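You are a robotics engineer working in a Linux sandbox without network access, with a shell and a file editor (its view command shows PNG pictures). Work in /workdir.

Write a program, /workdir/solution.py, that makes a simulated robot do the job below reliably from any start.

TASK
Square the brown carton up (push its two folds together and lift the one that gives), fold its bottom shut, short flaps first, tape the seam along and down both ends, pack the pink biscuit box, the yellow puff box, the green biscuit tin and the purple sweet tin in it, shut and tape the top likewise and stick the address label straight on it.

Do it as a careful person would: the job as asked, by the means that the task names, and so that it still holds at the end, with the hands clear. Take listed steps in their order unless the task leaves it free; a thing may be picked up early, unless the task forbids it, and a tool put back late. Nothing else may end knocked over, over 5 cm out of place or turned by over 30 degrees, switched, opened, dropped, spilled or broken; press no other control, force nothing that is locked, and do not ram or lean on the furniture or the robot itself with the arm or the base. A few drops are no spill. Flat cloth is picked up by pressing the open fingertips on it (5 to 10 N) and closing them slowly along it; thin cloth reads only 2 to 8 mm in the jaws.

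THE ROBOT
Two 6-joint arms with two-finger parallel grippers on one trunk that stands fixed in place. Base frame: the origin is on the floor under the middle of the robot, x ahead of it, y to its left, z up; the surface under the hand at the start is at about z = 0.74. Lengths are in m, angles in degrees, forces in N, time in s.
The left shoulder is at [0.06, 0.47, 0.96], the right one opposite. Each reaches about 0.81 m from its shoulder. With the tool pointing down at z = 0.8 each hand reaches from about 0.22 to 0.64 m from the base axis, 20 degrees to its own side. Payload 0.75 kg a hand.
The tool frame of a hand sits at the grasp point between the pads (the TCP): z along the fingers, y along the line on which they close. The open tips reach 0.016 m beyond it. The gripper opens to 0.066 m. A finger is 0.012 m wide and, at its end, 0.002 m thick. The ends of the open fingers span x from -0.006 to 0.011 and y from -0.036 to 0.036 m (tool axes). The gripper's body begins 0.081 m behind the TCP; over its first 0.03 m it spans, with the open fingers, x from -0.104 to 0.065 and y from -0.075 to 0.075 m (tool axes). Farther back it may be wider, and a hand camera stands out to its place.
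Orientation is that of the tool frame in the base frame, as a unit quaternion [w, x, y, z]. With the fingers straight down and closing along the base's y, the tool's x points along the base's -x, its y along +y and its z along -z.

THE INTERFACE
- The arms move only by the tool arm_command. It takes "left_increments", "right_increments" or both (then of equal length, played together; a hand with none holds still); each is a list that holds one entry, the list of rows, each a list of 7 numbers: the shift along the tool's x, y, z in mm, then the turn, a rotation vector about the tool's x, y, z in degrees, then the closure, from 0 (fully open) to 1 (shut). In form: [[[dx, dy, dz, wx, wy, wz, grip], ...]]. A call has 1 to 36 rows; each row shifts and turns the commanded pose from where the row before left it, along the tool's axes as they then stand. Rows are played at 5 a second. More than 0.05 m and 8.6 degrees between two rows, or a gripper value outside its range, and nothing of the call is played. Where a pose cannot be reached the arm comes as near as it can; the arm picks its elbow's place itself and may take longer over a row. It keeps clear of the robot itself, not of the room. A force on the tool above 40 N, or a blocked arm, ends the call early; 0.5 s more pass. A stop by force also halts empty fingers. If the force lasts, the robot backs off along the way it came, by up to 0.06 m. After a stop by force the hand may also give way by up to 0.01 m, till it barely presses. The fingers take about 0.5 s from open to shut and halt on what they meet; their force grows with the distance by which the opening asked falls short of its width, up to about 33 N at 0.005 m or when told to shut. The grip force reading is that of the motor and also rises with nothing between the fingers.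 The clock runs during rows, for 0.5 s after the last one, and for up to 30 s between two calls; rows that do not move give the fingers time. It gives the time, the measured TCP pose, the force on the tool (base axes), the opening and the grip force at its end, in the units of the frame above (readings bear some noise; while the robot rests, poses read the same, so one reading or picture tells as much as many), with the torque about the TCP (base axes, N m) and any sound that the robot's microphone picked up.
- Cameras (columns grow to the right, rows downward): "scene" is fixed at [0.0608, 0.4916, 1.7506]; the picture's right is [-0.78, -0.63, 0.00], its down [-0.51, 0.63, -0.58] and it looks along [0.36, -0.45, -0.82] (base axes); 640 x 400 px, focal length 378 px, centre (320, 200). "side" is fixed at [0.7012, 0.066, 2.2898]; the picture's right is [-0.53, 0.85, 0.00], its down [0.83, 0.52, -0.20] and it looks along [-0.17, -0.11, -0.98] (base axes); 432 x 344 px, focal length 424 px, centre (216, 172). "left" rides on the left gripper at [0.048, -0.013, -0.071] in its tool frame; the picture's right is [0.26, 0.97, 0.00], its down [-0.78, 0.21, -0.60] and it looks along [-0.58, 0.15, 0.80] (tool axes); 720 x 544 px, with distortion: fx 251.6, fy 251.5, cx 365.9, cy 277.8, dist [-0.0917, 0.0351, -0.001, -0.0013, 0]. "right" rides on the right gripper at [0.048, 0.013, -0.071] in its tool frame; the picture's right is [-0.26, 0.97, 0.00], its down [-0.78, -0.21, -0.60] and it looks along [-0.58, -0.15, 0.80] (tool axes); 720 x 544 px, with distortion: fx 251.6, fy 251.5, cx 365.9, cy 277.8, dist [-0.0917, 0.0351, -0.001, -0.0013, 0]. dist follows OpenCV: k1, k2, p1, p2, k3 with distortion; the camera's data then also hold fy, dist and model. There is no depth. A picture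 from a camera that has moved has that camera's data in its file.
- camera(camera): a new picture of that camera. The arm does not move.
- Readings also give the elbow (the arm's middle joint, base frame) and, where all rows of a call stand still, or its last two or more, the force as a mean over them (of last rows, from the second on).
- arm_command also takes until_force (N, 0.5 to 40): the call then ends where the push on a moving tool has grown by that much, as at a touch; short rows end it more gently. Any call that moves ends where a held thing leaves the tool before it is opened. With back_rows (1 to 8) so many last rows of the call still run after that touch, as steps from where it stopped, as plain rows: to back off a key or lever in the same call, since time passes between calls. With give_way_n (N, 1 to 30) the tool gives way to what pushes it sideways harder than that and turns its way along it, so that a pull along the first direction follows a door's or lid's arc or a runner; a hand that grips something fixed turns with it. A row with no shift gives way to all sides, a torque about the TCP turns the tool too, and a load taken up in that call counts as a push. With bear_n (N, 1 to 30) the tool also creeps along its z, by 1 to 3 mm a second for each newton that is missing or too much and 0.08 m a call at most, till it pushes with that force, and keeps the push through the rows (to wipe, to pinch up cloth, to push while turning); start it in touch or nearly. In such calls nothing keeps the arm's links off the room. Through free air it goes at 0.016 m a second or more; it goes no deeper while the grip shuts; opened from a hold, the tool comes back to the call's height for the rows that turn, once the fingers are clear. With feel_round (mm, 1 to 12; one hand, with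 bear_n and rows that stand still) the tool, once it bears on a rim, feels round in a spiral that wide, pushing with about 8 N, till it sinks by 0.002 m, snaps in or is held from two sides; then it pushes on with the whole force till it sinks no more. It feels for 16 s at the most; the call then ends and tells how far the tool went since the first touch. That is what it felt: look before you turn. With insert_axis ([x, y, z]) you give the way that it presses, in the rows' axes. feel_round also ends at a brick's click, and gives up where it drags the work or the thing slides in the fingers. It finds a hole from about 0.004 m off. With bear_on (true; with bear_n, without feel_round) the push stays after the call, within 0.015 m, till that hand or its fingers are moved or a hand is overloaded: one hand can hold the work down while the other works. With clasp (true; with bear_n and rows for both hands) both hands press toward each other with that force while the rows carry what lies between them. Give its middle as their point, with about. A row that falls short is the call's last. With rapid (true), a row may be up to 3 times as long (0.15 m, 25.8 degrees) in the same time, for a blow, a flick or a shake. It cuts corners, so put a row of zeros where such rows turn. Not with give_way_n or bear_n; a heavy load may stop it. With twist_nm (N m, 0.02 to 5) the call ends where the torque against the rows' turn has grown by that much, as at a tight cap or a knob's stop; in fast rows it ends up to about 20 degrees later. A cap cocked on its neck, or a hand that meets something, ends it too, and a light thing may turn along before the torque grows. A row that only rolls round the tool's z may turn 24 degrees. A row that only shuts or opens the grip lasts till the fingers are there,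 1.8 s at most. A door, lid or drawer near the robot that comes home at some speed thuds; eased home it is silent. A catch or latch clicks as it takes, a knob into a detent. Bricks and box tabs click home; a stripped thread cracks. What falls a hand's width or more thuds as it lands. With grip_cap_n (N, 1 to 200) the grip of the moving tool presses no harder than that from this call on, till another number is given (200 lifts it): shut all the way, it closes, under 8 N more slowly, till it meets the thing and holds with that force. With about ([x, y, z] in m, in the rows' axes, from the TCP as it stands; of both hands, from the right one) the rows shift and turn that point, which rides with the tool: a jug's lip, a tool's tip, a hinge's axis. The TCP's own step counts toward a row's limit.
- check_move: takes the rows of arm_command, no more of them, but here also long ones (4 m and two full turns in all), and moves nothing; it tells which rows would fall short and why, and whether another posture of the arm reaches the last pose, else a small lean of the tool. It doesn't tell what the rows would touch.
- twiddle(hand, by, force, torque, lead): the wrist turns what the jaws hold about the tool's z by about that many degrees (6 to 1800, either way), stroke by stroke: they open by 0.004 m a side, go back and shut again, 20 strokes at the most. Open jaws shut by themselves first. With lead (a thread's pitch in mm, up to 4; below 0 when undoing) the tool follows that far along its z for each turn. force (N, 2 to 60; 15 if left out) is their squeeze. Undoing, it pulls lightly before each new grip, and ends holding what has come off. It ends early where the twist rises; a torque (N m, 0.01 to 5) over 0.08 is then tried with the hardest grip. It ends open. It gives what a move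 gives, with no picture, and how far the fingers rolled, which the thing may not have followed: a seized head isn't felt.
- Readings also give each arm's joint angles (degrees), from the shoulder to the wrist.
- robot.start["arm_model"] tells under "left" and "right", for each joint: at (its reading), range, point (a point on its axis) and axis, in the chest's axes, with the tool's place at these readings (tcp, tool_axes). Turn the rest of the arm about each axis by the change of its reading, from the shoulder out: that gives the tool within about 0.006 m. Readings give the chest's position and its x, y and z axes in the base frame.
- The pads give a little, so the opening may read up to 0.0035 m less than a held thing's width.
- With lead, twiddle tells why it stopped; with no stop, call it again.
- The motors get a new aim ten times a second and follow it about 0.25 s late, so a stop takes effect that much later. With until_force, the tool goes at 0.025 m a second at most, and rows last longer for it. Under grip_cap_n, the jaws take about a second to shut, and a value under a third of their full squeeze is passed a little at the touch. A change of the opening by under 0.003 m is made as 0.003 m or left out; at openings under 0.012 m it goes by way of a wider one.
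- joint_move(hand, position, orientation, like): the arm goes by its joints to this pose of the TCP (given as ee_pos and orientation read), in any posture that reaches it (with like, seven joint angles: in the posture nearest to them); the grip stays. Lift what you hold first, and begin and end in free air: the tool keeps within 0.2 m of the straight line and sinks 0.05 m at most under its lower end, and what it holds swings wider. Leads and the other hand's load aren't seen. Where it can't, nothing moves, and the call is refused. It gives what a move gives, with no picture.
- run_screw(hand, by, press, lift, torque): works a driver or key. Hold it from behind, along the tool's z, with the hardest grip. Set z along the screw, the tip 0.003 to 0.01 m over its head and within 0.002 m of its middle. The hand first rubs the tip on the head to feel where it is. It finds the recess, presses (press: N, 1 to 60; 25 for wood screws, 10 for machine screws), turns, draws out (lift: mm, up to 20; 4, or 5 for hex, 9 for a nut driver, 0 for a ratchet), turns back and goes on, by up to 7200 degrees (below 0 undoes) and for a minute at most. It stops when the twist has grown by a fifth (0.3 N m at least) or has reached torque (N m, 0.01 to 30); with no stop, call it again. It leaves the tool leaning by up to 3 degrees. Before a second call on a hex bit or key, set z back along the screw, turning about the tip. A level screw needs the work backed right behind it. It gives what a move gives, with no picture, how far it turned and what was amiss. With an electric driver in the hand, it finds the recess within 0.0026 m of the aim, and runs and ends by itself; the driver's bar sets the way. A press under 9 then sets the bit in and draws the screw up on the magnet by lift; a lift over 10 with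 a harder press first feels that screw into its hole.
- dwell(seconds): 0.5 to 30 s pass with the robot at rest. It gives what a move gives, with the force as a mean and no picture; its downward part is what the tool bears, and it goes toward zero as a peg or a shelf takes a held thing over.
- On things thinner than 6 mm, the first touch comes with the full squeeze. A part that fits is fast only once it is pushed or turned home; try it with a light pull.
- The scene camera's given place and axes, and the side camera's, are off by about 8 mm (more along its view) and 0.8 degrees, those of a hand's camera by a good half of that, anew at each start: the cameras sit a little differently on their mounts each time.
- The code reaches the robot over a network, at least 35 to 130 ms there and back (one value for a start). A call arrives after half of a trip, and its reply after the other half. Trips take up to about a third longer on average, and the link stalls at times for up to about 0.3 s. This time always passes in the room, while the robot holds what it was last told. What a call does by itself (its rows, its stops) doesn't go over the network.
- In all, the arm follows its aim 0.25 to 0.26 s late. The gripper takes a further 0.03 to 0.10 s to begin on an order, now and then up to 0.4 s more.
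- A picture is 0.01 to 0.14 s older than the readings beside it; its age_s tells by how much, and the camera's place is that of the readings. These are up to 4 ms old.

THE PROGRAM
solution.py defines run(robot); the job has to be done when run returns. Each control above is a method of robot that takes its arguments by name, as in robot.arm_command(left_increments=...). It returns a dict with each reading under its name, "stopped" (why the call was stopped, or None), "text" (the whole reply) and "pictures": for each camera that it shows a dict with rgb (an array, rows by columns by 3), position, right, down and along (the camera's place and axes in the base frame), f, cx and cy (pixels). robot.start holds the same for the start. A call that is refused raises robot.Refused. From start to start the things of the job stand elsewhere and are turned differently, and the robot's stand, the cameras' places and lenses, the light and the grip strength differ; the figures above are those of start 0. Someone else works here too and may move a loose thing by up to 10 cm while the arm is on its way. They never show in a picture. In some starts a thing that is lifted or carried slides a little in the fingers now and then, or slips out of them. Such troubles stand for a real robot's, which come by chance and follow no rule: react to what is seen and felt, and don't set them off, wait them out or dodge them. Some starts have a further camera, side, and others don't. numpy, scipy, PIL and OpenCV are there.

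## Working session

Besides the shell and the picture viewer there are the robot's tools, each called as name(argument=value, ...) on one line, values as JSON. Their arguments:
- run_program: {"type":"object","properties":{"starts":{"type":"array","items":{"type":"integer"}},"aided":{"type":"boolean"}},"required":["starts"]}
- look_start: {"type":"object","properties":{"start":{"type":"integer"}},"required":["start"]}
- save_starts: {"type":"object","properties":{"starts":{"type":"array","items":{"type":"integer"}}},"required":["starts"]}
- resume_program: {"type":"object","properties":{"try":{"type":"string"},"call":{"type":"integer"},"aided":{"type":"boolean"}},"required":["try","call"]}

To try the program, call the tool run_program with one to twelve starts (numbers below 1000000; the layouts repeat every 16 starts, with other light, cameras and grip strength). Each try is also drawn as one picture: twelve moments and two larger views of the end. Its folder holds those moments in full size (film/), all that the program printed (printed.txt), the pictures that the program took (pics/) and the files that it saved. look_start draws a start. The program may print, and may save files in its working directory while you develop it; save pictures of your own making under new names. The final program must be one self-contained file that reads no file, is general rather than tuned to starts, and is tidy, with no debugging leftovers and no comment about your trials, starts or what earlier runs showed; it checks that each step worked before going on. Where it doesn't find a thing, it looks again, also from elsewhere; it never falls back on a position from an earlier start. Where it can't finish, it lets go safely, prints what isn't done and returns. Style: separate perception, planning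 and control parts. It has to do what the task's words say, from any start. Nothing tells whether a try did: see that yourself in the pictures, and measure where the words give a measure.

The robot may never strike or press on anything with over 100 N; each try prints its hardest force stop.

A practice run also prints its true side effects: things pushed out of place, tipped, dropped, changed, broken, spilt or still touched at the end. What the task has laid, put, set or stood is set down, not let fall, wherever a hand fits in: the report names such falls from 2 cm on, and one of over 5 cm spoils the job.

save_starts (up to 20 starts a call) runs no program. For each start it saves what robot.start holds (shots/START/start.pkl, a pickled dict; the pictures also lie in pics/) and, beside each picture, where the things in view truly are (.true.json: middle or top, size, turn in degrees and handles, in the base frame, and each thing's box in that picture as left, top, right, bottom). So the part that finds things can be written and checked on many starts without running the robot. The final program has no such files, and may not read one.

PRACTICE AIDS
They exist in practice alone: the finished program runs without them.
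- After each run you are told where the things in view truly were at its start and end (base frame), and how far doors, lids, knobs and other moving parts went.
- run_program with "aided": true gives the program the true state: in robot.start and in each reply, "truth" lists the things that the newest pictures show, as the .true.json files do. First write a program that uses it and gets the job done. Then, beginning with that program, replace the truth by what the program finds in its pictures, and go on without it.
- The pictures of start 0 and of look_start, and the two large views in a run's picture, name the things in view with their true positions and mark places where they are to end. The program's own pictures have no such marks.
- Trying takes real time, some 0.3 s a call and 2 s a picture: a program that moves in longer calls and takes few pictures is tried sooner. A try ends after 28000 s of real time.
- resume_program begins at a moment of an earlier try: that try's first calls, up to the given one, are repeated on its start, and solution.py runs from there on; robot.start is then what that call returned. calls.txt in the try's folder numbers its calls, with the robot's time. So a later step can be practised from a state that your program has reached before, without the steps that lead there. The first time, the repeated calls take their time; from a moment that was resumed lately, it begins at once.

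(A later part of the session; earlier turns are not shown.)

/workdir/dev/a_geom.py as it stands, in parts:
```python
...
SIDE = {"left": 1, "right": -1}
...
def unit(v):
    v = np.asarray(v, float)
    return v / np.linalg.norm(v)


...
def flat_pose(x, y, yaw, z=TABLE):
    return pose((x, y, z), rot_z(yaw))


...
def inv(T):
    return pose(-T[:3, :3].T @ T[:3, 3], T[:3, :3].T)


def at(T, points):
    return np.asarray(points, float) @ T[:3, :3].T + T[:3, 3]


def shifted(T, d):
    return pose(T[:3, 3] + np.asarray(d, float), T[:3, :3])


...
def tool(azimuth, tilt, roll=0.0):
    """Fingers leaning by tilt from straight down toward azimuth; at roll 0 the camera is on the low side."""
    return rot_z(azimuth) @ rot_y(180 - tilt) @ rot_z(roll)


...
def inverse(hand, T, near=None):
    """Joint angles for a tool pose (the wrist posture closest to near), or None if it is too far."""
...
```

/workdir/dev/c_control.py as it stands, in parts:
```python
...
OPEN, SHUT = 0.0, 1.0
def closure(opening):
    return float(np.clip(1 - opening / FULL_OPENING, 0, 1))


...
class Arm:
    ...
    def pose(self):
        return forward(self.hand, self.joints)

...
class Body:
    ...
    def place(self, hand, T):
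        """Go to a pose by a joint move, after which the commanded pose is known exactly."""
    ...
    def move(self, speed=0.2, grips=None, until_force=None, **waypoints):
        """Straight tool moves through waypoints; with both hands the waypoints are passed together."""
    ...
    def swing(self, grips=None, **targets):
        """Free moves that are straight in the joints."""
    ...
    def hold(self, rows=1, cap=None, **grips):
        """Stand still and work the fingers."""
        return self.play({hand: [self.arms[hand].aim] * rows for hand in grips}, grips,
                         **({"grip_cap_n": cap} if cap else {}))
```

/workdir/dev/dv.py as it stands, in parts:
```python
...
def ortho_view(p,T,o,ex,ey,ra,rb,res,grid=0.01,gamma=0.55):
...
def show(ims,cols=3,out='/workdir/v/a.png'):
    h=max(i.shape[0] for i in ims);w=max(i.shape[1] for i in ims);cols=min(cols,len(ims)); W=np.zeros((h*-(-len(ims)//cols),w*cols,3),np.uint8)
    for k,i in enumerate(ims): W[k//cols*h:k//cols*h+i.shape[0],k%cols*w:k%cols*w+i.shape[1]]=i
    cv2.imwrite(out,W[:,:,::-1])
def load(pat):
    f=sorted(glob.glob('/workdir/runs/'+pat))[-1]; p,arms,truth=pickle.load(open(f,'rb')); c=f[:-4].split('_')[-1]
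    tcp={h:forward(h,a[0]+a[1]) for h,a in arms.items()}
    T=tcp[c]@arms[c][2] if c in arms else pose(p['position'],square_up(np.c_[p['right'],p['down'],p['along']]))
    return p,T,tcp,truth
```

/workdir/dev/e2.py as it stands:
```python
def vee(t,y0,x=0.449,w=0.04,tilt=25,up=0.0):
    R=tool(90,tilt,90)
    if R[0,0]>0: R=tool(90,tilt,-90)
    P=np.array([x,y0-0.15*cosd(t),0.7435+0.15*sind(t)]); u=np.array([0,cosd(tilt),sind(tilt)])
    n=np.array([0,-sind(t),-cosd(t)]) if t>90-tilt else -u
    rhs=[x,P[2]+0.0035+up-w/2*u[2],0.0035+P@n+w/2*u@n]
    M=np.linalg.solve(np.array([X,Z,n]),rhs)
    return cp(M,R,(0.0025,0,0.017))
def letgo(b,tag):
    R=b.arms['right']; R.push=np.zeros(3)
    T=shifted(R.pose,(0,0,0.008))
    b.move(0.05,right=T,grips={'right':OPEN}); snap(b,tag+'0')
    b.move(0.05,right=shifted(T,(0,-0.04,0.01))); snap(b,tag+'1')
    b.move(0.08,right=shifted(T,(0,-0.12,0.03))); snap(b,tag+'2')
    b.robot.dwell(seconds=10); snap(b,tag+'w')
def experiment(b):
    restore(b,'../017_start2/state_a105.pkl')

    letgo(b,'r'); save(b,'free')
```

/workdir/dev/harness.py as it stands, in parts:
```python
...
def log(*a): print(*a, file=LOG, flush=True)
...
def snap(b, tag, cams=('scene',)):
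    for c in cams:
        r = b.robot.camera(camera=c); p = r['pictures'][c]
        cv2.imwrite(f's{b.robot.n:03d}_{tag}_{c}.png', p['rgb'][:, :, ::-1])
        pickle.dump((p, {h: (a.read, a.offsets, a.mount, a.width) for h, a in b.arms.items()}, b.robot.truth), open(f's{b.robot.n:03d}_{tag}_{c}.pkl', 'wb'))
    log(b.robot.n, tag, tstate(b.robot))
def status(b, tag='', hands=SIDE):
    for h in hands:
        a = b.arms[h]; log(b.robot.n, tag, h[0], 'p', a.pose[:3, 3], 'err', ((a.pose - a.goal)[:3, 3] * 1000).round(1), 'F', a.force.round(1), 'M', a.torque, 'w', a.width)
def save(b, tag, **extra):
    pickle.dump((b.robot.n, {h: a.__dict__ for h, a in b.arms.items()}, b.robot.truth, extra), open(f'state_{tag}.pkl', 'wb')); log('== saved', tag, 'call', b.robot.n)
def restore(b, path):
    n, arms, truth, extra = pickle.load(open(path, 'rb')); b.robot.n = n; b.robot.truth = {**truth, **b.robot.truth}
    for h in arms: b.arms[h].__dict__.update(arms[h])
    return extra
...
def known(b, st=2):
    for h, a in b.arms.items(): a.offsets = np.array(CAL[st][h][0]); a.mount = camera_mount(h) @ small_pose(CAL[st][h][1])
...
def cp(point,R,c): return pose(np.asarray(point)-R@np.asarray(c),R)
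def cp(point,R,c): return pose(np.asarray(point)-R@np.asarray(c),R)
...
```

resume_program(try="017_start2", call=69, aided=true)

```text
start 2: the program ran to its end; ended at 131 s after 10 calls; force stops 0; side effects: none; picture: runs/018_start2/film.png
truly, at the start (base frame, m): brown carton middle [0.45, 0.045, 0.742], turned -90.0 degrees; pink biscuit box middle [0.372, 0.39, 0.766], turned -90.0 degrees; brown carton inside top [0.407, 0.045, 0.818], turned -90.0 degrees; yellow puff box middle [0.468, 0.39, 0.766], turned -90.0 degrees; green biscuit tin middle [0.372, 0.282, 0.766], turned -90.0 degrees; purple sweet tin middle [0.468, 0.282, 0.766], turned -90.0 degrees; address label middle [0.654, -0.345, 0.815], turned -90.0 degrees; order board middle [0.42, 0.345, 0.744], turned -90.0 degrees; brown carton back bottom flap middle [0.363, -0.105, 0.751], turned to 0.0 degrees (shut 90.0, open 0.0); brown carton front bottom flap middle [0.363, 0.045, 0.742], turned to 0.0 degrees (shut 90.0, open 0.0); brown carton left bottom flap middle [0.367, 0.08, 0.748], turned to 0.0 degrees (shut 90.0, open 0.0); brown carton right bottom flap middle [0.367, -0.14, 0.744], turned to -0.0 degrees (shut 90.0, open 0.0); brown carton back wall middle [0.45, -0.105, 0.751], turned to 178.0 degrees (shut 90.0, open 0.0); brown carton left wall middle [0.45, 0.08, 0.748], turned to 2.0 degrees (shut 90.0, open 0.0); brown carton right wall middle [0.45, -0.14, 0.744], turned to 2.0 degrees (shut 90.0, open 0.0); brown carton back top flap middle [0.536, -0.105, 0.751], turned to 0.0 degrees (shut 90.0, open 0.0)
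truly, at the end (base frame, m): brown carton middle [0.455, -0.019, 0.742], turned -90.0 degrees; pink biscuit box middle [0.372, 0.39, 0.766], turned -90.0 degrees; brown carton inside top [0.413, -0.019, 0.818], turned -90.0 degrees; yellow puff box middle [0.468, 0.39, 0.766], turned -90.0 degrees; green biscuit tin middle [0.372, 0.282, 0.766], turned -90.0 degrees; purple sweet tin middle [0.473, 0.284, 0.766], turned -90.0 degrees; address label middle [0.654, -0.345, 0.815], turned -90.0 degrees; brown carton left wall middle [0.456, 0.037, 0.796], turned to 43.2 degrees (shut 90.0, open 0.0); brown carton left bottom flap middle [0.373, 0.038, 0.796], turned to 0.0 degrees (shut 90.0, open 0.0); brown carton left top flap middle [0.538, 0.037, 0.796], turned to 0.0 degrees (shut 90.0, open 0.0); brown carton back wall middle [0.455, -0.128, 0.848], turned to 136.8 degrees (shut 90.0, open 0.0); brown carton front bottom flap middle [0.369, -0.019, 0.742], turned to 0.0 degrees (shut 90.0, open 0.0); brown carton right wall middle [0.454, -0.185, 0.794], turned to 43.2 degrees (shut 90.0, open 0.0); brown carton back top flap middle [0.541, -0.129, 0.848], turned to 0.1 degrees (shut 90.0, open 0.0); brown carton back bottom flap middle [0.368, -0.128, 0.848], turned to 0.0 degrees (shut 90.0, open 0.0); brown carton right top flap middle [0.537, -0.186, 0.793], turned to -0.1 degrees (shut 90.0, open 0.0)
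truly, parts that move: brown carton back bottom flap turns from 90 (shut) to 0 (open) degrees: 0 at the start, 0 to 0 on the way, 0 at the end; brown carton front bottom flap turns from 90 (shut) to 0 (open) degrees: 0 at the start, 0 to 0 on the way, 0 at the end; brown carton left bottom flap turns from 90 (shut) to 0 (open) degrees: 0 at the start, 0 to 0 on the way, 0 at the end; brown carton right bottom flap turns from 90 (shut) to 0 (open) degrees: -0 at the start, -0 to -0 on the way, -0 at the end; brown carton back wall turns from 90 (shut) to 0 (open) degrees: 178 at the start, 86.8 to 178 on the way, 136.8 at the end; brown carton left wall turns from 90 (shut) to 0 (open) degrees: 2 at the start, 2 to 93.2 on the way, 43.2 at the end; brown carton right wall turns from 90 (shut) to 0 (open) degrees: 2 at the start, 2 to 93.2 on the way, 43.2 at the end; brown carton back top flap turns from 90 (shut) to 0 (open) degrees: 0 at the start, 0 to 0.1 on the way, 0.1 at the end
```

```bash
cd /workdir; dev/last | cut -c1-150; cd dev; sed -i "s/state_a94/state_a105/; s/    b.robot.dwell(seconds=20); snap(b,'held')//" e2.py; ./mk e2.py
```

```text
018_start2/
71 held carton [0.454, -0.013, 0.742] yaw -90.0 tilt 0 bbf=0 btf=0 bw=87 fbf~-0 ftf~0 lbf=0 ltf=0 lw=93 rbf=-0 rtf=-0 rw=93 
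73 r0 carton [0.456, -0.019, 0.742] yaw -90.0 tilt 0 bbf=0 btf=0 bw=92 fbf~-0 ftf~0 lbf=0 ltf=0 lw=88 rbf=-0 rtf=-0 rw=88 
75 r1 carton [0.455, -0.019, 0.742] yaw -90.0 tilt 0 bbf=0 btf=0 bw=125 fbf=0 ftf~0 lbf=0 ltf=0 lw=55 rbf~-0 rtf=-0 rw=55 
77 r2 carton [0.455, -0.019, 0.742] yaw -90.0 tilt 0 bbf=0 btf=0 bw=137 fbf=0 ftf~0 lbf=0 ltf=0 lw=43 rbf~-0 rtf=-0 rw=43 
79 rw carton [0.455, -0.019, 0.742] yaw -90.0 tilt 0 bbf=0 btf=0 bw=137 fbf=0 ftf~0 lbf=0 ltf=0 lw=43 rbf~-0 rtf=-0 rw=43 
== saved free call 79
```

resume_program(try="017_start2", call=75, aided=true)

```text
start 2: the program ran to its end; ended at 116 s after 8 calls; force stops 0; side effects: none; picture: runs/019_start2/film.png
truly, at the start (base frame, m): brown carton middle [0.45, 0.045, 0.742], turned -90.0 degrees; pink biscuit box middle [0.372, 0.39, 0.766], turned -90.0 degrees; brown carton inside top [0.407, 0.045, 0.818], turned -90.0 degrees; yellow puff box middle [0.468, 0.39, 0.766], turned -90.0 degrees; green biscuit tin middle [0.372, 0.282, 0.766], turned -90.0 degrees; purple sweet tin middle [0.468, 0.282, 0.766], turned -90.0 degrees; address label middle [0.654, -0.345, 0.815], turned -90.0 degrees; order board middle [0.42, 0.345, 0.744], turned -90.0 degrees; brown carton back bottom flap middle [0.363, -0.105, 0.751], turned to 0.0 degrees (shut 90.0, open 0.0); brown carton front bottom flap middle [0.363, 0.045, 0.742], turned to 0.0 degrees (shut 90.0, open 0.0); brown carton left bottom flap middle [0.367, 0.08, 0.748], turned to 0.0 degrees (shut 90.0, open 0.0); brown carton right bottom flap middle [0.367, -0.14, 0.744], turned to -0.0 degrees (shut 90.0, open 0.0); brown carton back wall middle [0.45, -0.105, 0.751], turned to 178.0 degrees (shut 90.0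, open 0.0); brown carton left wall middle [0.45, 0.08, 0.748], turned to 2.0 degrees (shut 90.0, open 0.0); brown carton right wall middle [0.45, -0.14, 0.744], turned to 2.0 degrees (shut 90.0, open 0.0); brown carton back top flap middle [0.536, -0.105, 0.751], turned to 0.0 degrees (shut 90.0, open 0.0)
truly, at the end (base frame, m): brown carton middle [0.455, 0.062, 0.742], turned -90.0 degrees; pink biscuit box middle [0.372, 0.39, 0.766], turned -90.0 degrees; brown carton inside top [0.413, 0.062, 0.818], turned -90.0 degrees; yellow puff box middle [0.468, 0.39, 0.766], turned -90.0 degrees; green biscuit tin middle [0.372, 0.282, 0.766], turned -90.0 degrees; purple sweet tin middle [0.473, 0.284, 0.766], turned -90.0 degrees; address label middle [0.654, -0.345, 0.815], turned -90.0 degrees; order board middle [0.42, 0.345, 0.744], turned -90.0 degrees; brown carton right wall middle [0.456, -0.104, 0.794], turned to 43.4 degrees (shut 90.0, open 0.0); brown carton back wall middle [0.456, -0.047, 0.849], turned to 136.6 degrees (shut 90.0, open 0.0); brown carton left wall middle [0.455, 0.119, 0.797], turned to 43.4 degrees (shut 90.0, open 0.0); brown carton right top flap middle [0.538, -0.103, 0.794], turned to -0.1 degrees (shut 90.0, open 0.0); brown carton right bottom flap middle [0.374, -0.104, 0.794], turned to -0.0 degrees (shut 90.0, open 0.0); brown carton back top flap middle [0.542, -0.046, 0.849], turned to 0.0 degrees (shut 90.0, open 0.0); brown carton back bottom flap middle [0.369, -0.047, 0.849], turned to 0.0 degrees (shut 90.0, open 0.0); brown carton left bottom flap middle [0.373, 0.119, 0.797], turned to 0.0 degrees (shut 90.0, open 0.0)
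truly, parts that move: brown carton back bottom flap turns from 90 (shut) to 0 (open) degrees: 0 at the start, 0 to 0 on the way, 0 at the end; brown carton front bottom flap turns from 90 (shut) to 0 (open) degrees: 0 at the start, 0 to 0 on the way, 0 at the end; brown carton left bottom flap turns from 90 (shut) to 0 (open) degrees: 0 at the start, 0 to 0 on the way, 0 at the end; brown carton right bottom flap turns from 90 (shut) to 0 (open) degrees: -0 at the start, -0 to -0 on the way, -0 at the end; brown carton back wall turns from 90 (shut) to 0 (open) degrees: 178 at the start, 77.4 to 178 on the way, 136.6 at the end; brown carton left wall turns from 90 (shut) to 0 (open) degrees: 2 at the start, 2 to 102.6 on the way, 43.4 at the end; brown carton right wall turns from 90 (shut) to 0 (open) degrees: 2 at the start, 2 to 102.6 on the way, 43.4 at the end; brown carton back top flap turns from 90 (shut) to 0 (open) degrees: 0 at the start, 0 to 0 on the way, 0 at the end
```

```bash
cd /workdir; dev/last | cut -c1-150
```

```text
019_start2/
77 r0 carton [0.455, 0.061, 0.742] yaw -90.0 tilt 0 bbf=0 btf=0 bw=115 fbf~0 ftf=0 lbf=0 ltf=0 lw=65 rbf=-0 rtf=-0 rw=65 
79 r1 carton [0.455, 0.062, 0.742] yaw -90.0 tilt 0 bbf=0 btf=0 bw=137 fbf~0 ftf~0 lbf=0 ltf=0 lw=43 rbf=-0 rtf=-0 rw=43 
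81 r2 carton [0.455, 0.062, 0.742] yaw -90.0 tilt 0 bbf=0 btf=0 bw=137 fbf~0 ftf~0 lbf=0 ltf=0 lw=43 rbf=-0 rtf=-0 rw=43 
83 rw carton [0.455, 0.062, 0.742] yaw -90.0 tilt 0 bbf=0 btf=0 bw=137 fbf~0 ftf~0 lbf=0 ltf~0 lw=43 rbf=-0 rtf=-0 rw=43 
== saved free call 83
```

```bash
cd /workdir/dev; cat >> harness.py <<'E'
def ctr(b,n=''): return np.array(b.robot.truth[('brown carton '+n).strip()]['centre'])
def goto(b,hand,T,near=None,grip=None):
    q=inverse(hand,T,b.arms[hand].aim if near is None else np.array(near,float)); log('goto',hand,q)
    return b.swing(grips={hand:grip} if grip is not None else None,**{hand:q})
E
cat > e2.py <<'E'
def experiment(b):
    restore(b,'../018_start2/state_free.pkl')
    L,R=b.arms['left'],b.arms['right']; L.push=np.zeros(3)
    b.move(0.15,left=[shifted(L.goal,(0,0.02,0.03)),shifted(L.goal,(0,0.15,0.2))],right=shifted(R.goal,(-0.05,0,0.06)))
    y,z=-0.09,0.848
    g=lambda x,t=90,dz=0: cp((x,y,z+dz),tool(0,t,90),(0,0,0.016))
    for r in (90,-90): log(r,inverse('right',cp((0.33,y,z),tool(0,70,r),(0,0,0.016)),R.aim))
    goto(b,'right',g(0.30,60,0.10),grip=closure(0.04))
    b.move(0.1,right=[g(0.31,72),g(0.345,75)]); b.hold(4,right=SHUT); status(b,'pinch',['right'])
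    b.move(0.08,right=g(0.44,85)); b.hold(3,right=closure(0.03)); snap(b,'pushed')
    x=ctr(b)[0]-0.1235
    b.move(0.08,right=[g(x+0.02),g(x+0.088)]); status(b,'in',['right']); snap(b,'in',['scene','right'])
    b.hold(4,right=SHUT); status(b,'pinch',['right']); save(b,'deep')
    T0=R.goal
    b.move(0.1,right=shifted(T0,(-0.03,0,0.10))); snap(b,'lift')
    b.move(0.1,right=cp((0.47,y,0.94),tool(0,0,90),(0,0,0.016))); snap(b,'hang',['scene','right']); 
    log(b.robot.truth['brown carton']); save(b,'hang')
    b.move(0.05,right=cp((0.47,y,0.74+0.247-0.088),tool(0,0,90),(0,0,0.016))); status(b,'down',['right']); b.hold(3,right=closure(0.03))
    b.move(0.1,right=shifted(R.goal,(0,0,0.12))); snap(b,'stands',['scene','right','side']); save(b,'stands')
    for n,t in b.robot.truth.items():
        if 'carton' in n: log(t)
E
./mk e2.py
```

```text
(no output)
```

resume_program(try="018_start2", call=79, aided=true)

```text
start 2: the program ran to its end; ended at 151 s after 13 calls; force stops 0; side effects: none; picture: runs/020_start2/film.png
truly, at the start (base frame, m): brown carton middle [0.45, 0.045, 0.742], turned -90.0 degrees; pink biscuit box middle [0.372, 0.39, 0.766], turned -90.0 degrees; brown carton inside top [0.407, 0.045, 0.818], turned -90.0 degrees; yellow puff box middle [0.468, 0.39, 0.766], turned -90.0 degrees; green biscuit tin middle [0.372, 0.282, 0.766], turned -90.0 degrees; purple sweet tin middle [0.468, 0.282, 0.766], turned -90.0 degrees; address label middle [0.654, -0.345, 0.815], turned -90.0 degrees; order board middle [0.42, 0.345, 0.744], turned -90.0 degrees; brown carton back bottom flap middle [0.363, -0.105, 0.751], turned to 0.0 degrees (shut 90.0, open 0.0); brown carton front bottom flap middle [0.363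, 0.045, 0.742], turned to 0.0 degrees (shut 90.0, open 0.0); brown carton left bottom flap middle [0.367, 0.08, 0.748], turned to 0.0 degrees (shut 90.0, open 0.0); brown carton right bottom flap middle [0.367, -0.14, 0.744], turned to -0.0 degrees (shut 90.0, open 0.0); brown carton back wall middle [0.45, -0.105, 0.751], turned to 178.0 degrees (shut 90.0, open 0.0); brown carton left wall middle [0.45, 0.08, 0.748], turned to 2.0 degrees (shut 90.0, open 0.0); brown carton right wall middle [0.45, -0.14, 0.744], turned to 2.0 degrees (shut 90.0, open 0.0); brown carton back top flap middle [0.536, -0.105, 0.751], turned to 0.0 degrees (shut 90.0, open 0.0)
truly, at the end (base frame, m): brown carton middle [0.457, -0.014, 0.742], turned -92.0 degrees; pink biscuit box middle [0.372, 0.39, 0.766], turned -90.0 degrees; brown carton inside top [0.415, -0.013, 0.818], turned -92.0 degrees; yellow puff box middle [0.468, 0.39, 0.766], turned -90.0 degrees; green biscuit tin middle [0.372, 0.282, 0.766], turned -90.0 degrees; purple sweet tin middle [0.473, 0.284, 0.766], turned -90.0 degrees; address label middle [0.654, -0.345, 0.815], turned -90.0 degrees; brown carton back bottom flap middle [0.366, -0.139, 0.823], turned to 1.4 degrees (shut 90.0, open 0.0); brown carton back wall middle [0.453, -0.142, 0.823], turned to 148.7 degrees (shut 90.0, open 0.0); brown carton right bottom flap middle [0.369, -0.186, 0.781], turned to -0.1 degrees (shut 90.0, open 0.0); brown carton left bottom flap middle [0.377, 0.036, 0.784], turned to 0.0 degrees (shut 90.0, open 0.0); brown carton right wall middle [0.451, -0.189, 0.781], turned to 31.3 degrees (shut 90.0, open 0.0); brown carton front bottom flap middle [0.371, -0.011, 0.742], turned to 0.1 degrees (shut 90.0, open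 0.0); order board middle [0.42, 0.345, 0.744], turned -90.0 degrees; brown carton back top flap middle [0.539, -0.145, 0.823], turned to 0.1 degrees (shut 90.0, open 0.0); brown carton left wall middle [0.459, 0.033, 0.784], turned to 31.3 degrees (shut 90.0, open 0.0)
truly, parts that move: brown carton back bottom flap turns from 90 (shut) to 0 (open) degrees: 0 at the start, 0 to 1.4 on the way, 1.4 at the end; brown carton front bottom flap turns from 90 (shut) to 0 (open) degrees: 0 at the start, 0 to 0.1 on the way, 0.1 at the end; brown carton left bottom flap turns from 90 (shut) to 0 (open) degrees: 0 at the start, 0 to 0 on the way, 0 at the end; brown carton right bottom flap turns from 90 (shut) to 0 (open) degrees: -0 at the start, -0.1 to -0 on the way, -0.1 at the end; brown carton back wall turns from 90 (shut) to 0 (open) degrees: 178 at the start, 86.8 to 178 on the way, 148.7 at the end; brown carton left wall turns from 90 (shut) to 0 (open) degrees: 2 at the start, 2 to 93.2 on the way, 31.3 at the end; brown carton right wall turns from 90 (shut) to 0 (open) degrees: 2 at the start, 2 to 93.2 on the way, 31.3 at the end; brown carton back top flap turns from 90 (shut) to 0 (open) degrees: 0 at the start, 0 to 0.1 on the way, 0.1 at the end
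EXC
```

```bash
cd /workdir; dev/last "s*.png" -c 3 -s 0.65| cut -c1-190
```

```text
020_start2/
90 [ 79.997  34.789 111.747  93.242 -67.955  54.136]
-90 [ 79.997  34.789 111.747 -86.758  67.955  54.136]
goto right [ 82.069  16.037 109.825 111.346 -67.061  29.354]
   ! 82 139.4 right hand out of reach, approached as far as the arm can: row 6 (row 6: the arm would meet the robot's body; short by 0.016 m and 2.0 degrees)
83 pinch r p [ 0.294 -0.09   0.869] err [-35.9  -0.3  17. ] F [-0.3 -0.   1.5] M [0.03 0.08 0.02] w 0.0
86 pushed carton [0.457, -0.014, 0.742] yaw -92.0 tilt 0 bbf=1 btf=0 bw=148 fbf=0 ftf=0 lbf=0 ltf~0 lw=32 rbf=-0 rtf=-0 rw=32 
87 in r p [ 0.366 -0.093  0.858] err [-39.4  -3.    9.5] F [-1.  -4.5  2.4] M [-0.02 -0.05 -0.09] w 0.03
89 in carton [0.457, -0.014, 0.742] yaw -92.0 tilt 0 bbf=1 btf=0 bw=149 fbf=0 ftf~0 lbf=0 ltf~0 lw=31 rbf=-0 rtf=-0 rw=31 
90 pinch r p [ 0.366 -0.093  0.857] err [-39.4  -2.6   9.4] F [-1.2 -3.8  2.2] M [-0.02 -0.09 -0.03] w 0.0
== saved deep call 90
92 lift carton [0.457, -0.014, 0.742] yaw -92.0 tilt 0 bbf=1 btf=0 bw=149 fbf=0 ftf~0 lbf=0 ltf~0 lw=31 rbf=-0 rtf~-0 rw=31 
Traceback (most recent call last):
  File "solution.py", line 456, in run
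    try: experiment(b)
         ~~~~~~~~~~^^^
  File "solution.py", line 484, in experiment
    b.move(0.1,right=cp((0.47,y,0.94),tool(0,0,90),(0,0,0.016))); snap(b,'hang',['scene','right']);
    ~~~~~~^^^^^^^^^^^^^^^^^^^^^^^^^^^^^^^^^^^^^^^^^^^^^^^^^^^^^^
  File "solution.py", line 385, in move
    paths = {hand: self.arms[hand].joints_along(p) for hand, p in poses.items()}
                   ~~~~~~~~~~~~~~~~~~~~~~~~~~~~^^^
  File "solution.py", line 264, in joints_along
    raise Trouble(f"the {self.hand} hand cannot reach {np.round(T[:3, 3], 3)}")
<run_path>.Trouble: the right hand cannot reach [ 0.47  -0.09   0.956]
```

View /workdir/v/a.png

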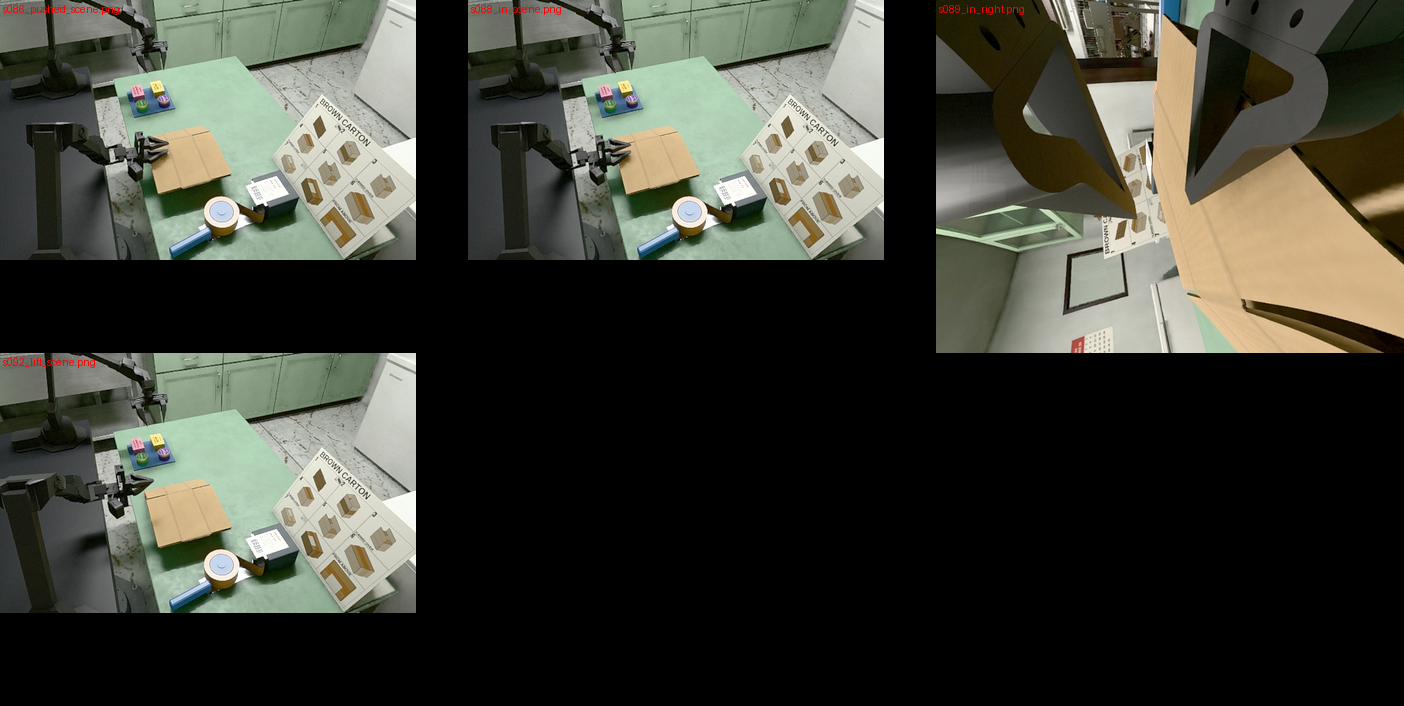

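```bash
cd /workdir; ls runs/007_start2 runs/006_start2 runs/006_start5 runs/005_start2 | tr '\n' ' '; python3 - <<'E'
import json,glob
for s in range(16):
    T={}
    for f in glob.glob(f'/workdir/shots/{s}/pics/*.true.json'):
        d=json.load(open(f)); d=d if isinstance(d,list) else d.get('things',d)
        for t in d: T[t['name']]=t
    g=T.get('blue tape gun',{}); c=T.get('brown carton',{}); o=T.get('order board',{}); l=T.get('address label',{})
    print(s,'gun',g.get('centre'),g.get('yaw'),'carton',c.get('centre'),c.get('yaw'),'board',o.get('centre'),o.get('yaw'),'label',l.get('centre'),l.get('yaw'))
    if s==2: print(g)
E
```

```text
runs/005_start2: calls.txt film film.png log.txt pics printed.txt solution.py  runs/006_start2: calls.txt film film.png log.pkl pics printed.txt solution.py  runs/006_start5: calls.txt film film.png log.pkl pics printed.txt solution.py  runs/007_start2: calls.txt film film.png log.txt pics printed.txt s004_h0_right.pkl s004_h0_right.png s006_h1_right.pkl s006_h1_right.png s008_h2_right.pkl s008_h2_right.png s010_h3_right.pkl s010_h3_right.png s011_h3_left.pkl s011_h3_left.png s015_low_left.pkl s015_low_left.png s016_low_right.pkl s016_low_right.png s017_low_scene.pkl s017_low_scene.png solution.py state_low.pkl 0 gun None None carton [0.378, -0.036, 0.742] -94.0 board [0.403, 0.344, 0.744] -27.0 label [0.613, -0.431, 0.815] -90.0
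1 gun None None carton [0.481, 0.003, 0.742] -82.0 board [0.437, 0.348, 0.744] 162.0 label [0.674, -0.299, 0.815] -92.0
2 gun None None carton [0.45, 0.045, 0.742] -90.0 board [0.42, 0.345, 0.744] -90.0 label [0.654, -0.345, 0.815] -90.0
{}
3 gun None None carton [0.458, 0.082, 0.742] -90.0 board [0.479, 0.369, 0.744] 55.0 label [0.666, -0.426, 0.815] -98.0
4 gun None None carton [0.497, 0.041, 0.742] -128.0 board [0.435, 0.394, 0.744] 125.0 label [0.663, -0.33, 0.815] -89.0
5 gun None None carton [0.361, 0.01, 0.742] -92.0 board [0.402, 0.322, 0.744] -81.0 label [0.57, -0.331, 0.815] -89.0
6 gun None None carton [0.471, 0.01, 0.742] -116.0 board [0.503, 0.346, 0.744] 33.0 label [0.673, -0.36, 0.815] -92.0
7 gun None None carton [0.311, 0.059, 0.742] -63.0 board [0.394, 0.354, 0.744] 152.0 label [0.568, -0.416, 0.815] -97.0
8 gun None None carton [0.342, 0.026, 0.742] -60.0 board [0.333, 0.399, 0.744] 0.0 label [0.558, -0.341, 0.815] -89.0
9 gun None None carton [0.401, 0.11, 0.742] -117.0 board [0.384, 0.394, 0.744] 173.0 label [0.565, -0.326, 0.815] -85.0
10 gun None None carton [0.45, 0.045, 0.742] -90.0 board [0.409, 0.381, 0.744] -11.0 label [0.654, -0.345, 0.815] -90.0
11 gun None None carton [0.397, -0.093, 0.742] -82.0 board [0.401, 0.339, 0.744] 80.0 label [0.575, -0.398, 0.815] -90.0
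12 gun None None carton [0.423, -0.004, 0.742] -90.0 board None None label [0.619, -0.403, 0.815] -93.0
13 gun None None carton [0.436, -0.028, 0.742] -121.0 board [0.399, 0.397, 0.744] -158.0 label [0.619, -0.408, 0.815] -88.0
14 gun None None carton [0.433, 0.021, 0.742] -81.0 board [0.448, 0.344, 0.744] -103.0 label [0.669, -0.38, 0.815] -92.0
15 gun None None carton [0.478, 0.012, 0.742] -100.0 board [0.431, 0.341, 0.744] -80.0 label [0.667, -0.483, 0.815] -92.0
```

```bash
cd /workdir; python3 dev/mont.py runs/007_start2/s004*.png runs/007_start2/s006*.png runs/007_start2/s008*.png runs/007_start2/s010*.png -c 2 -g 0.7 -r; python3 - <<'E'
exec(open('/workdir/dev/dv.py').read())
for k in ('004','006','008','010'):
    p,T,tcp,truth=load(f'007*/s{k}*right.pkl'); print(k,T[:3,3],T[:3,2])
print(truth.get('blue tape gun'))
E
```

```text
004 [ 0.416 -0.15   0.951] [0.475 0.863 0.17 ]
006 [ 0.415 -0.15   0.951] [0.477 0.863 0.168]
008 [ 0.415 -0.15   0.95 ] [0.477 0.863 0.166]
010 [ 0.415 -0.15   0.949] [0.478 0.863 0.165]
{'name': 'blue tape gun', 'centre': [0.46, -0.37, 0.769], 'size': [0.307, 0.125, 0.058], 'yaw': 10.0, 'tilt': 0, 'foot_top_z': [0.74, 0.798], 'handles': [[0.371, -0.403, 0.769]], 'at': 3.3}
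```

View /workdir/v/a.png

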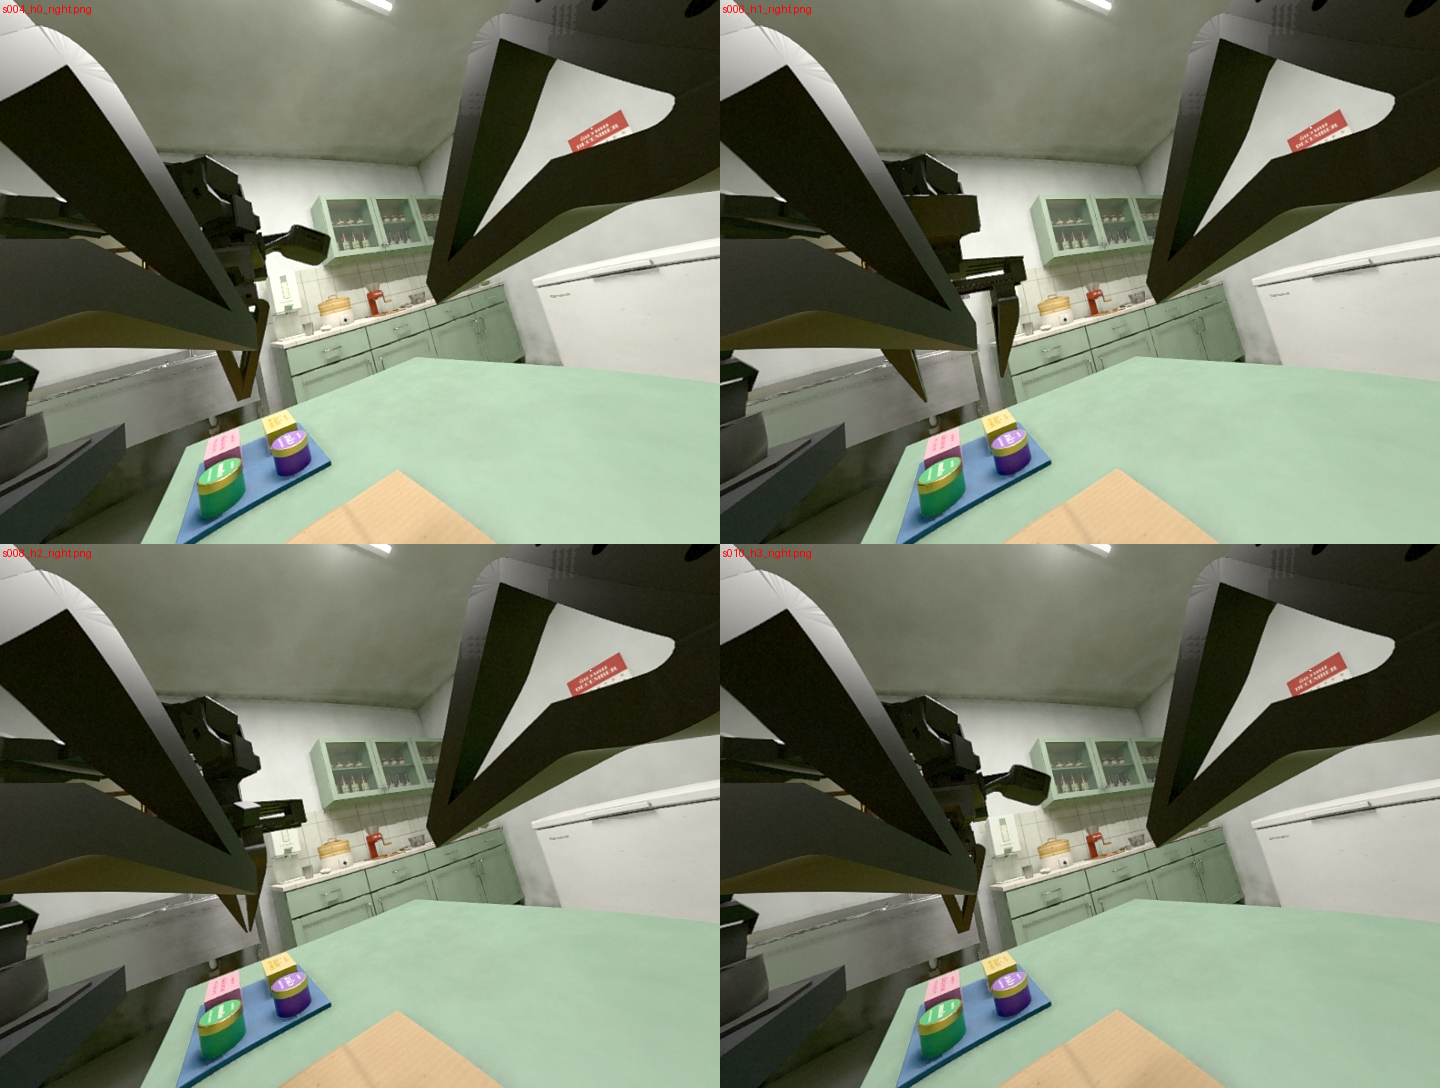

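```bash
cd /workdir/dev; cat >> harness.py <<'E'
def eye(b,hand,target,dist,R):
    m=b.arms[hand].mount; d=unit((-0.12,0,1))
    return pose(np.asarray(target)-R@(m[:3,3]+dist*d),R)
def begin(b):
    known(b)
    for h,a in b.arms.items(): b.place(h,pose((0.33,0.33*SIDE[h],0.98),tool(0,0)))
E
cat > e3.py <<'E'
def experiment(b):
    begin(b); save(b,'begin')
    G=flat_pose(0.46,-0.37,10,0.769); g=lambda x,y,z=0: at(G,(x,y,z))
    for k,(t,d,R) in enumerate([(g(0,0),0.26,tool(10,0)),(g(0.125,-0.02),0.17,tool(10,0)),(g(0.02,0),0.17,tool(10,0)),(g(-0.09,-0.017),0.16,tool(10,0)),
            (g(0.1,0),0.22,tool(-80,50,180)),(g(0.0,0),0.24,tool(-80,50,180)),(g(0.1,-0.02),0.22,tool(100,50,180)),(g(0.0,-0.02),0.24,tool(100,50,180))]):
        T=eye(b,'right',t,d,R); log(T[:3,3])
        goto(b,'right',shifted(T,(0,0,0.08 if k>3 else 0.0))) if k in(4,6) else None
        if k in (4,6): b.move(0.1,right=T)
        else: goto(b,'right',T)
        b.hold(1,right=0); snap(b,f'g{k}',['right'])
        if k in(3,5): b.move(0.2,right=shifted(T,(0,0,0.12)))
E
./mk e3.py
```

```text
(no output)
```

run_program(starts=[2], aided=true)

```text
start 2: the program ran to its end; ended at 14 s after 15 calls; force stops 0; side effects: none; picture: runs/021_start2/film.png
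truly, at the start (base frame, m): brown carton middle [0.45, 0.045, 0.742], turned -90.0 degrees; pink biscuit box middle [0.372, 0.39, 0.766], turned -90.0 degrees; brown carton inside top [0.407, 0.045, 0.818], turned -90.0 degrees; yellow puff box middle [0.468, 0.39, 0.766], turned -90.0 degrees; green biscuit tin middle [0.372, 0.282, 0.766], turned -90.0 degrees; purple sweet tin middle [0.468, 0.282, 0.766], turned -90.0 degrees; address label middle [0.654, -0.345, 0.815], turned -90.0 degrees; order board middle [0.42, 0.345, 0.744], turned -90.0 degrees; brown carton back bottom flap middle [0.363, -0.105, 0.751], turned to 0.0 degrees (shut 90.0, open 0.0); brown carton front bottom flap middle [0.363, 0.045, 0.742], turned to 0.0 degrees (shut 90.0, open 0.0); brown carton left bottom flap middle [0.367, 0.08, 0.748], turned to 0.0 degrees (shut 90.0, open 0.0); brown carton right bottom flap middle [0.367, -0.14, 0.744], turned to -0.0 degrees (shut 90.0, open 0.0); brown carton back wall middle [0.45, -0.105, 0.751], turned to 178.0 degrees (shut 90.0, open 0.0); brown carton left wall middle [0.45, 0.08, 0.748], turned to 2.0 degrees (shut 90.0, open 0.0); brown carton right wall middle [0.45, -0.14, 0.744], turned to 2.0 degrees (shut 90.0, open 0.0); brown carton back top flap middle [0.536, -0.105, 0.751], turned to 0.0 degrees (shut 90.0, open 0.0)
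truly, at the end (base frame, m): brown carton middle [0.45, 0.045, 0.742], turned -90.0 degrees; pink biscuit box middle [0.372, 0.39, 0.766], turned -90.0 degrees; brown carton inside top [0.407, 0.045, 0.818], turned -90.0 degrees; yellow puff box middle [0.468, 0.39, 0.766], turned -90.0 degrees; green biscuit tin middle [0.372, 0.282, 0.766], turned -90.0 degrees; purple sweet tin middle [0.468, 0.282, 0.766], turned -90.0 degrees; address label middle [0.654, -0.345, 0.815], turned -90.0 degrees; blue tape gun middle [0.46, -0.37, 0.769], turned 10.0 degrees; order board middle [0.42, 0.345, 0.744], turned -90.0 degrees; brown carton left bottom flap middle [0.367, 0.08, 0.748], turned to 0.0 degrees (shut 90.0, open 0.0); label feeder middle [0.68, -0.345, 0.777], turned -90.0 degrees; brown carton right bottom flap middle [0.367, -0.14, 0.744], turned to -0.0 degrees (shut 90.0, open 0.0); brown carton right wall middle [0.45, -0.14, 0.744], turned to 2.0 degrees (shut 90.0, open 0.0); brown carton left wall middle [0.45, 0.08, 0.748], turned to 2.0 degrees (shut 90.0, open 0.0); brown carton front bottom flap middle [0.363, 0.045, 0.742], turned to 0.0 degrees (shut 90.0, open 0.0); brown carton back bottom flap middle [0.363, -0.105, 0.751], turned to 0.0 degrees (shut 90.0, open 0.0)
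truly, parts that move: brown carton back bottom flap turns from 90 (shut) to 0 (open) degrees: 0 at the start, 0 to 0 on the way, 0 at the end; brown carton front bottom flap turns from 90 (shut) to 0 (open) degrees: 0 at the start, 0 to 0 on the way, 0 at the end; brown carton left bottom flap turns from 90 (shut) to 0 (open) degrees: 0 at the start, 0 to 0 on the way, 0 at the end; brown carton right bottom flap turns from 90 (shut) to 0 (open) degrees: -0 at the start, -0 to -0 on the way, -0 at the end; brown carton back wall turns from 90 (shut) to 0 (open) degrees: 178 at the start, 178 to 178 on the way, 178 at the end; brown carton left wall turns from 90 (shut) to 0 (open) degrees: 2 at the start, 2 to 2 on the way, 2 at the end; brown carton right wall turns from 90 (shut) to 0 (open) degrees: 2 at the start, 2 to 2 on the way, 2 at the end; brown carton back top flap turns from 90 (shut) to 0 (open) degrees: 0 at the start, 0 to 0 on the way, 0 at the end
EXC
```

```bash
cd /workdir; dev/last | grep -v carton | cut -c1-190; python3 dev/mont.py runs/021*/s*right.png -c 4 -g 0.7 --crop 150,0,580,330
```

```text
021_start2/
== saved begin call 2
[ 0.472 -0.377  0.96 ]
goto right [12.736 14.299 90.389 -0.    75.312  2.736]
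[ 0.609 -0.373  0.87 ]
goto right [10.017 47.448 51.801 -0.    80.751  0.017]
[ 0.502 -0.372  0.87 ]
goto right [12.551 25.78  90.66  -0.    63.559  2.551]
[ 0.398 -0.407  0.861]
goto right [ 10.527   9.403 118.823  -0.     51.774   0.527]
[ 0.545 -0.227  0.854]
goto right None
Traceback (most recent call last):
  File "solution.py", line 456, in run
    try: experiment(b)
         ~~~~~~~~~~^^^
  File "solution.py", line 481, in experiment
    goto(b,'right',shifted(T,(0,0,0.08 if k>3 else 0.0))) if k in(4,6) else None
    ~~~~^^^^^^^^^^^^^^^^^^^^^^^^^^^^^^^^^^^^^^^^^^^^^^^^^
  File "solution.py", line 468, in goto
    return b.swing(grips={hand:grip} if grip is not None else None,**{hand:q})
           ~~~~~~~^^^^^^^^^^^^^^^^^^^^^^^^^^^^^^^^^^^^^^^^^^^^^^^^^^^^^^^^^^^^
  File "solution.py", line 390, in swing
    ends = {hand: inverse(hand, T) if T.ndim == 2 else T for hand, T in targets.items()}
                                      ^^^^^^
AttributeError: 'NoneType' object has no attribute 'ndim'
```

View /workdir/v/a.png

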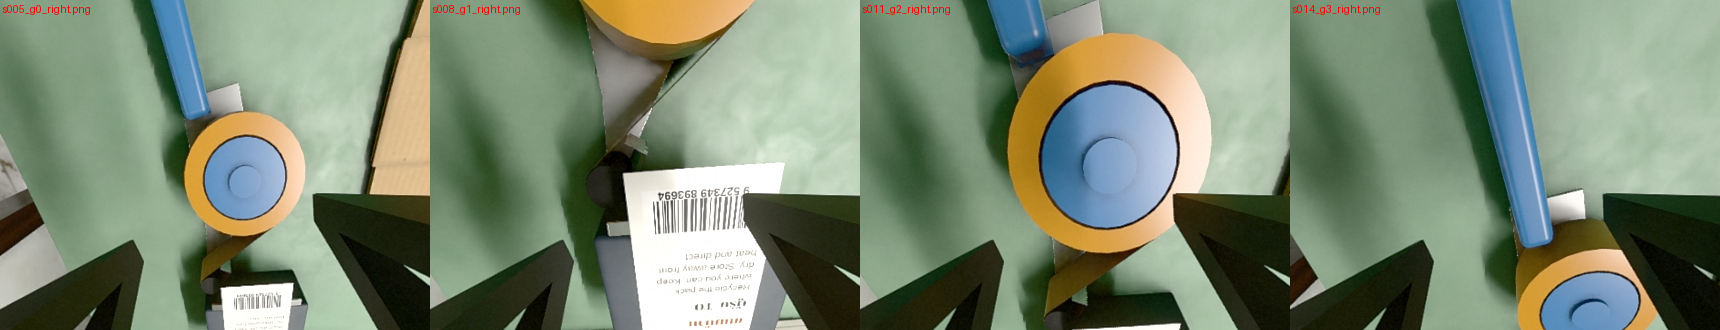

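```bash
cd /workdir; python3 - <<'E'
exec(open('/workdir/dev/dv.py').read())
G=flat_pose(0.46,-0.37,10,0)
ims=[]
for k,z,ra in (('005',0.785,(-0.17,0.17)),('011',0.795,(-0.17,0.17)),('014',0.783,(-0.17,0.17)),('008',0.793,(-0.17,0.17))):
    p,T,tcp,truth=load(f'021*/s{k}*right.pkl')
    ims.append(ortho_view(p,T,at(G,(0,0,z)),G[:3,0],G[:3,1],ra,(-0.075,0.075),0.0004,grid=0.02))
show(ims,2)
E
```

```text
(no output)
```

View /workdir/v/a.png

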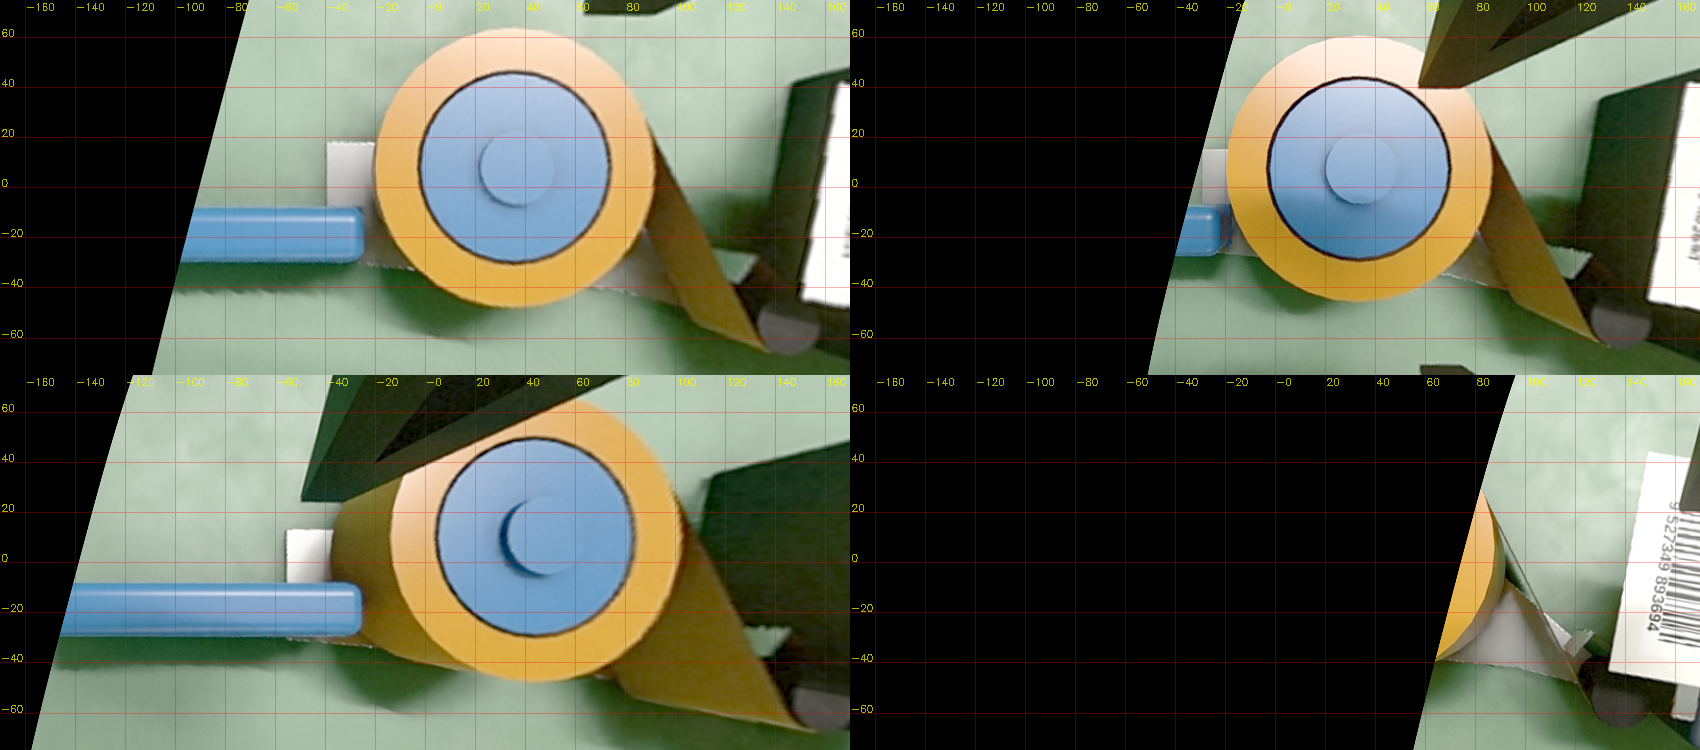

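```bash
cd /workdir/dev; cat > e3.py <<'E'
def experiment(b):
    restore(b,'../021_start2/state_begin.pkl'); L,R=b.arms['left'],b.arms['right']
    G=flat_pose(0.46,-0.37,10,0.769); g=lambda x,y,z=0: at(G,(x,y,z))
    T=cp(g(-0.052,-0.018,-0.020),tool(10,0),(0,0,0.016))
    goto(b,'right',shifted(T,(0,0,0.09)),grip=closure(0.045)); b.move(0.08,right=T); status(b,'at',['right']); snap(b,'at',['right'])
    b.hold(5,right=SHUT); status(b,'shut',['right']); H=inv(R.pose)@G; log(H)
    b.move(0.05,right=shifted(T,(-0.04,-0.005,0.008))); status(b,'slid',['right'])
    R.load=(0.3,at(H,(0.02,0,0)))
    b.move(0.08,right=shifted(T,(-0.04,0,0.12))); b.hold(3,right=SHUT); status(b,'up',['right']); snap(b,'up',['right','scene']); log(b.robot.truth['blue tape gun'], 'model',(R.pose@H)[:3,3]); save(b,'up',H=H)
    # show the nose to the left camera
    Gs=flat_pose(0.36,-0.06,70,0.90); goto(b,'right',Gs@inv(H)); b.hold(2,right=SHUT); n=at(Gs,(0.135,-0.04,0))
    log(n)
    for k,(d,Rl) in enumerate([(0.17,tool(-60,0)),(0.15,tool(-110,75,0)),(0.15,tool(-60,70,0)),(0.15,tool(-20,60,0))]):
        goto(b,'left',eye(b,'left',n,d,Rl)); b.hold(1,left=0); snap(b,f'n{k}',['left']); log(b.robot.truth['blue tape gun'], 'model',(R.pose@H)[:3,3])
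    save(b,'seen',H=H)
E
./mk e3.py
```

```text
(no output)
```

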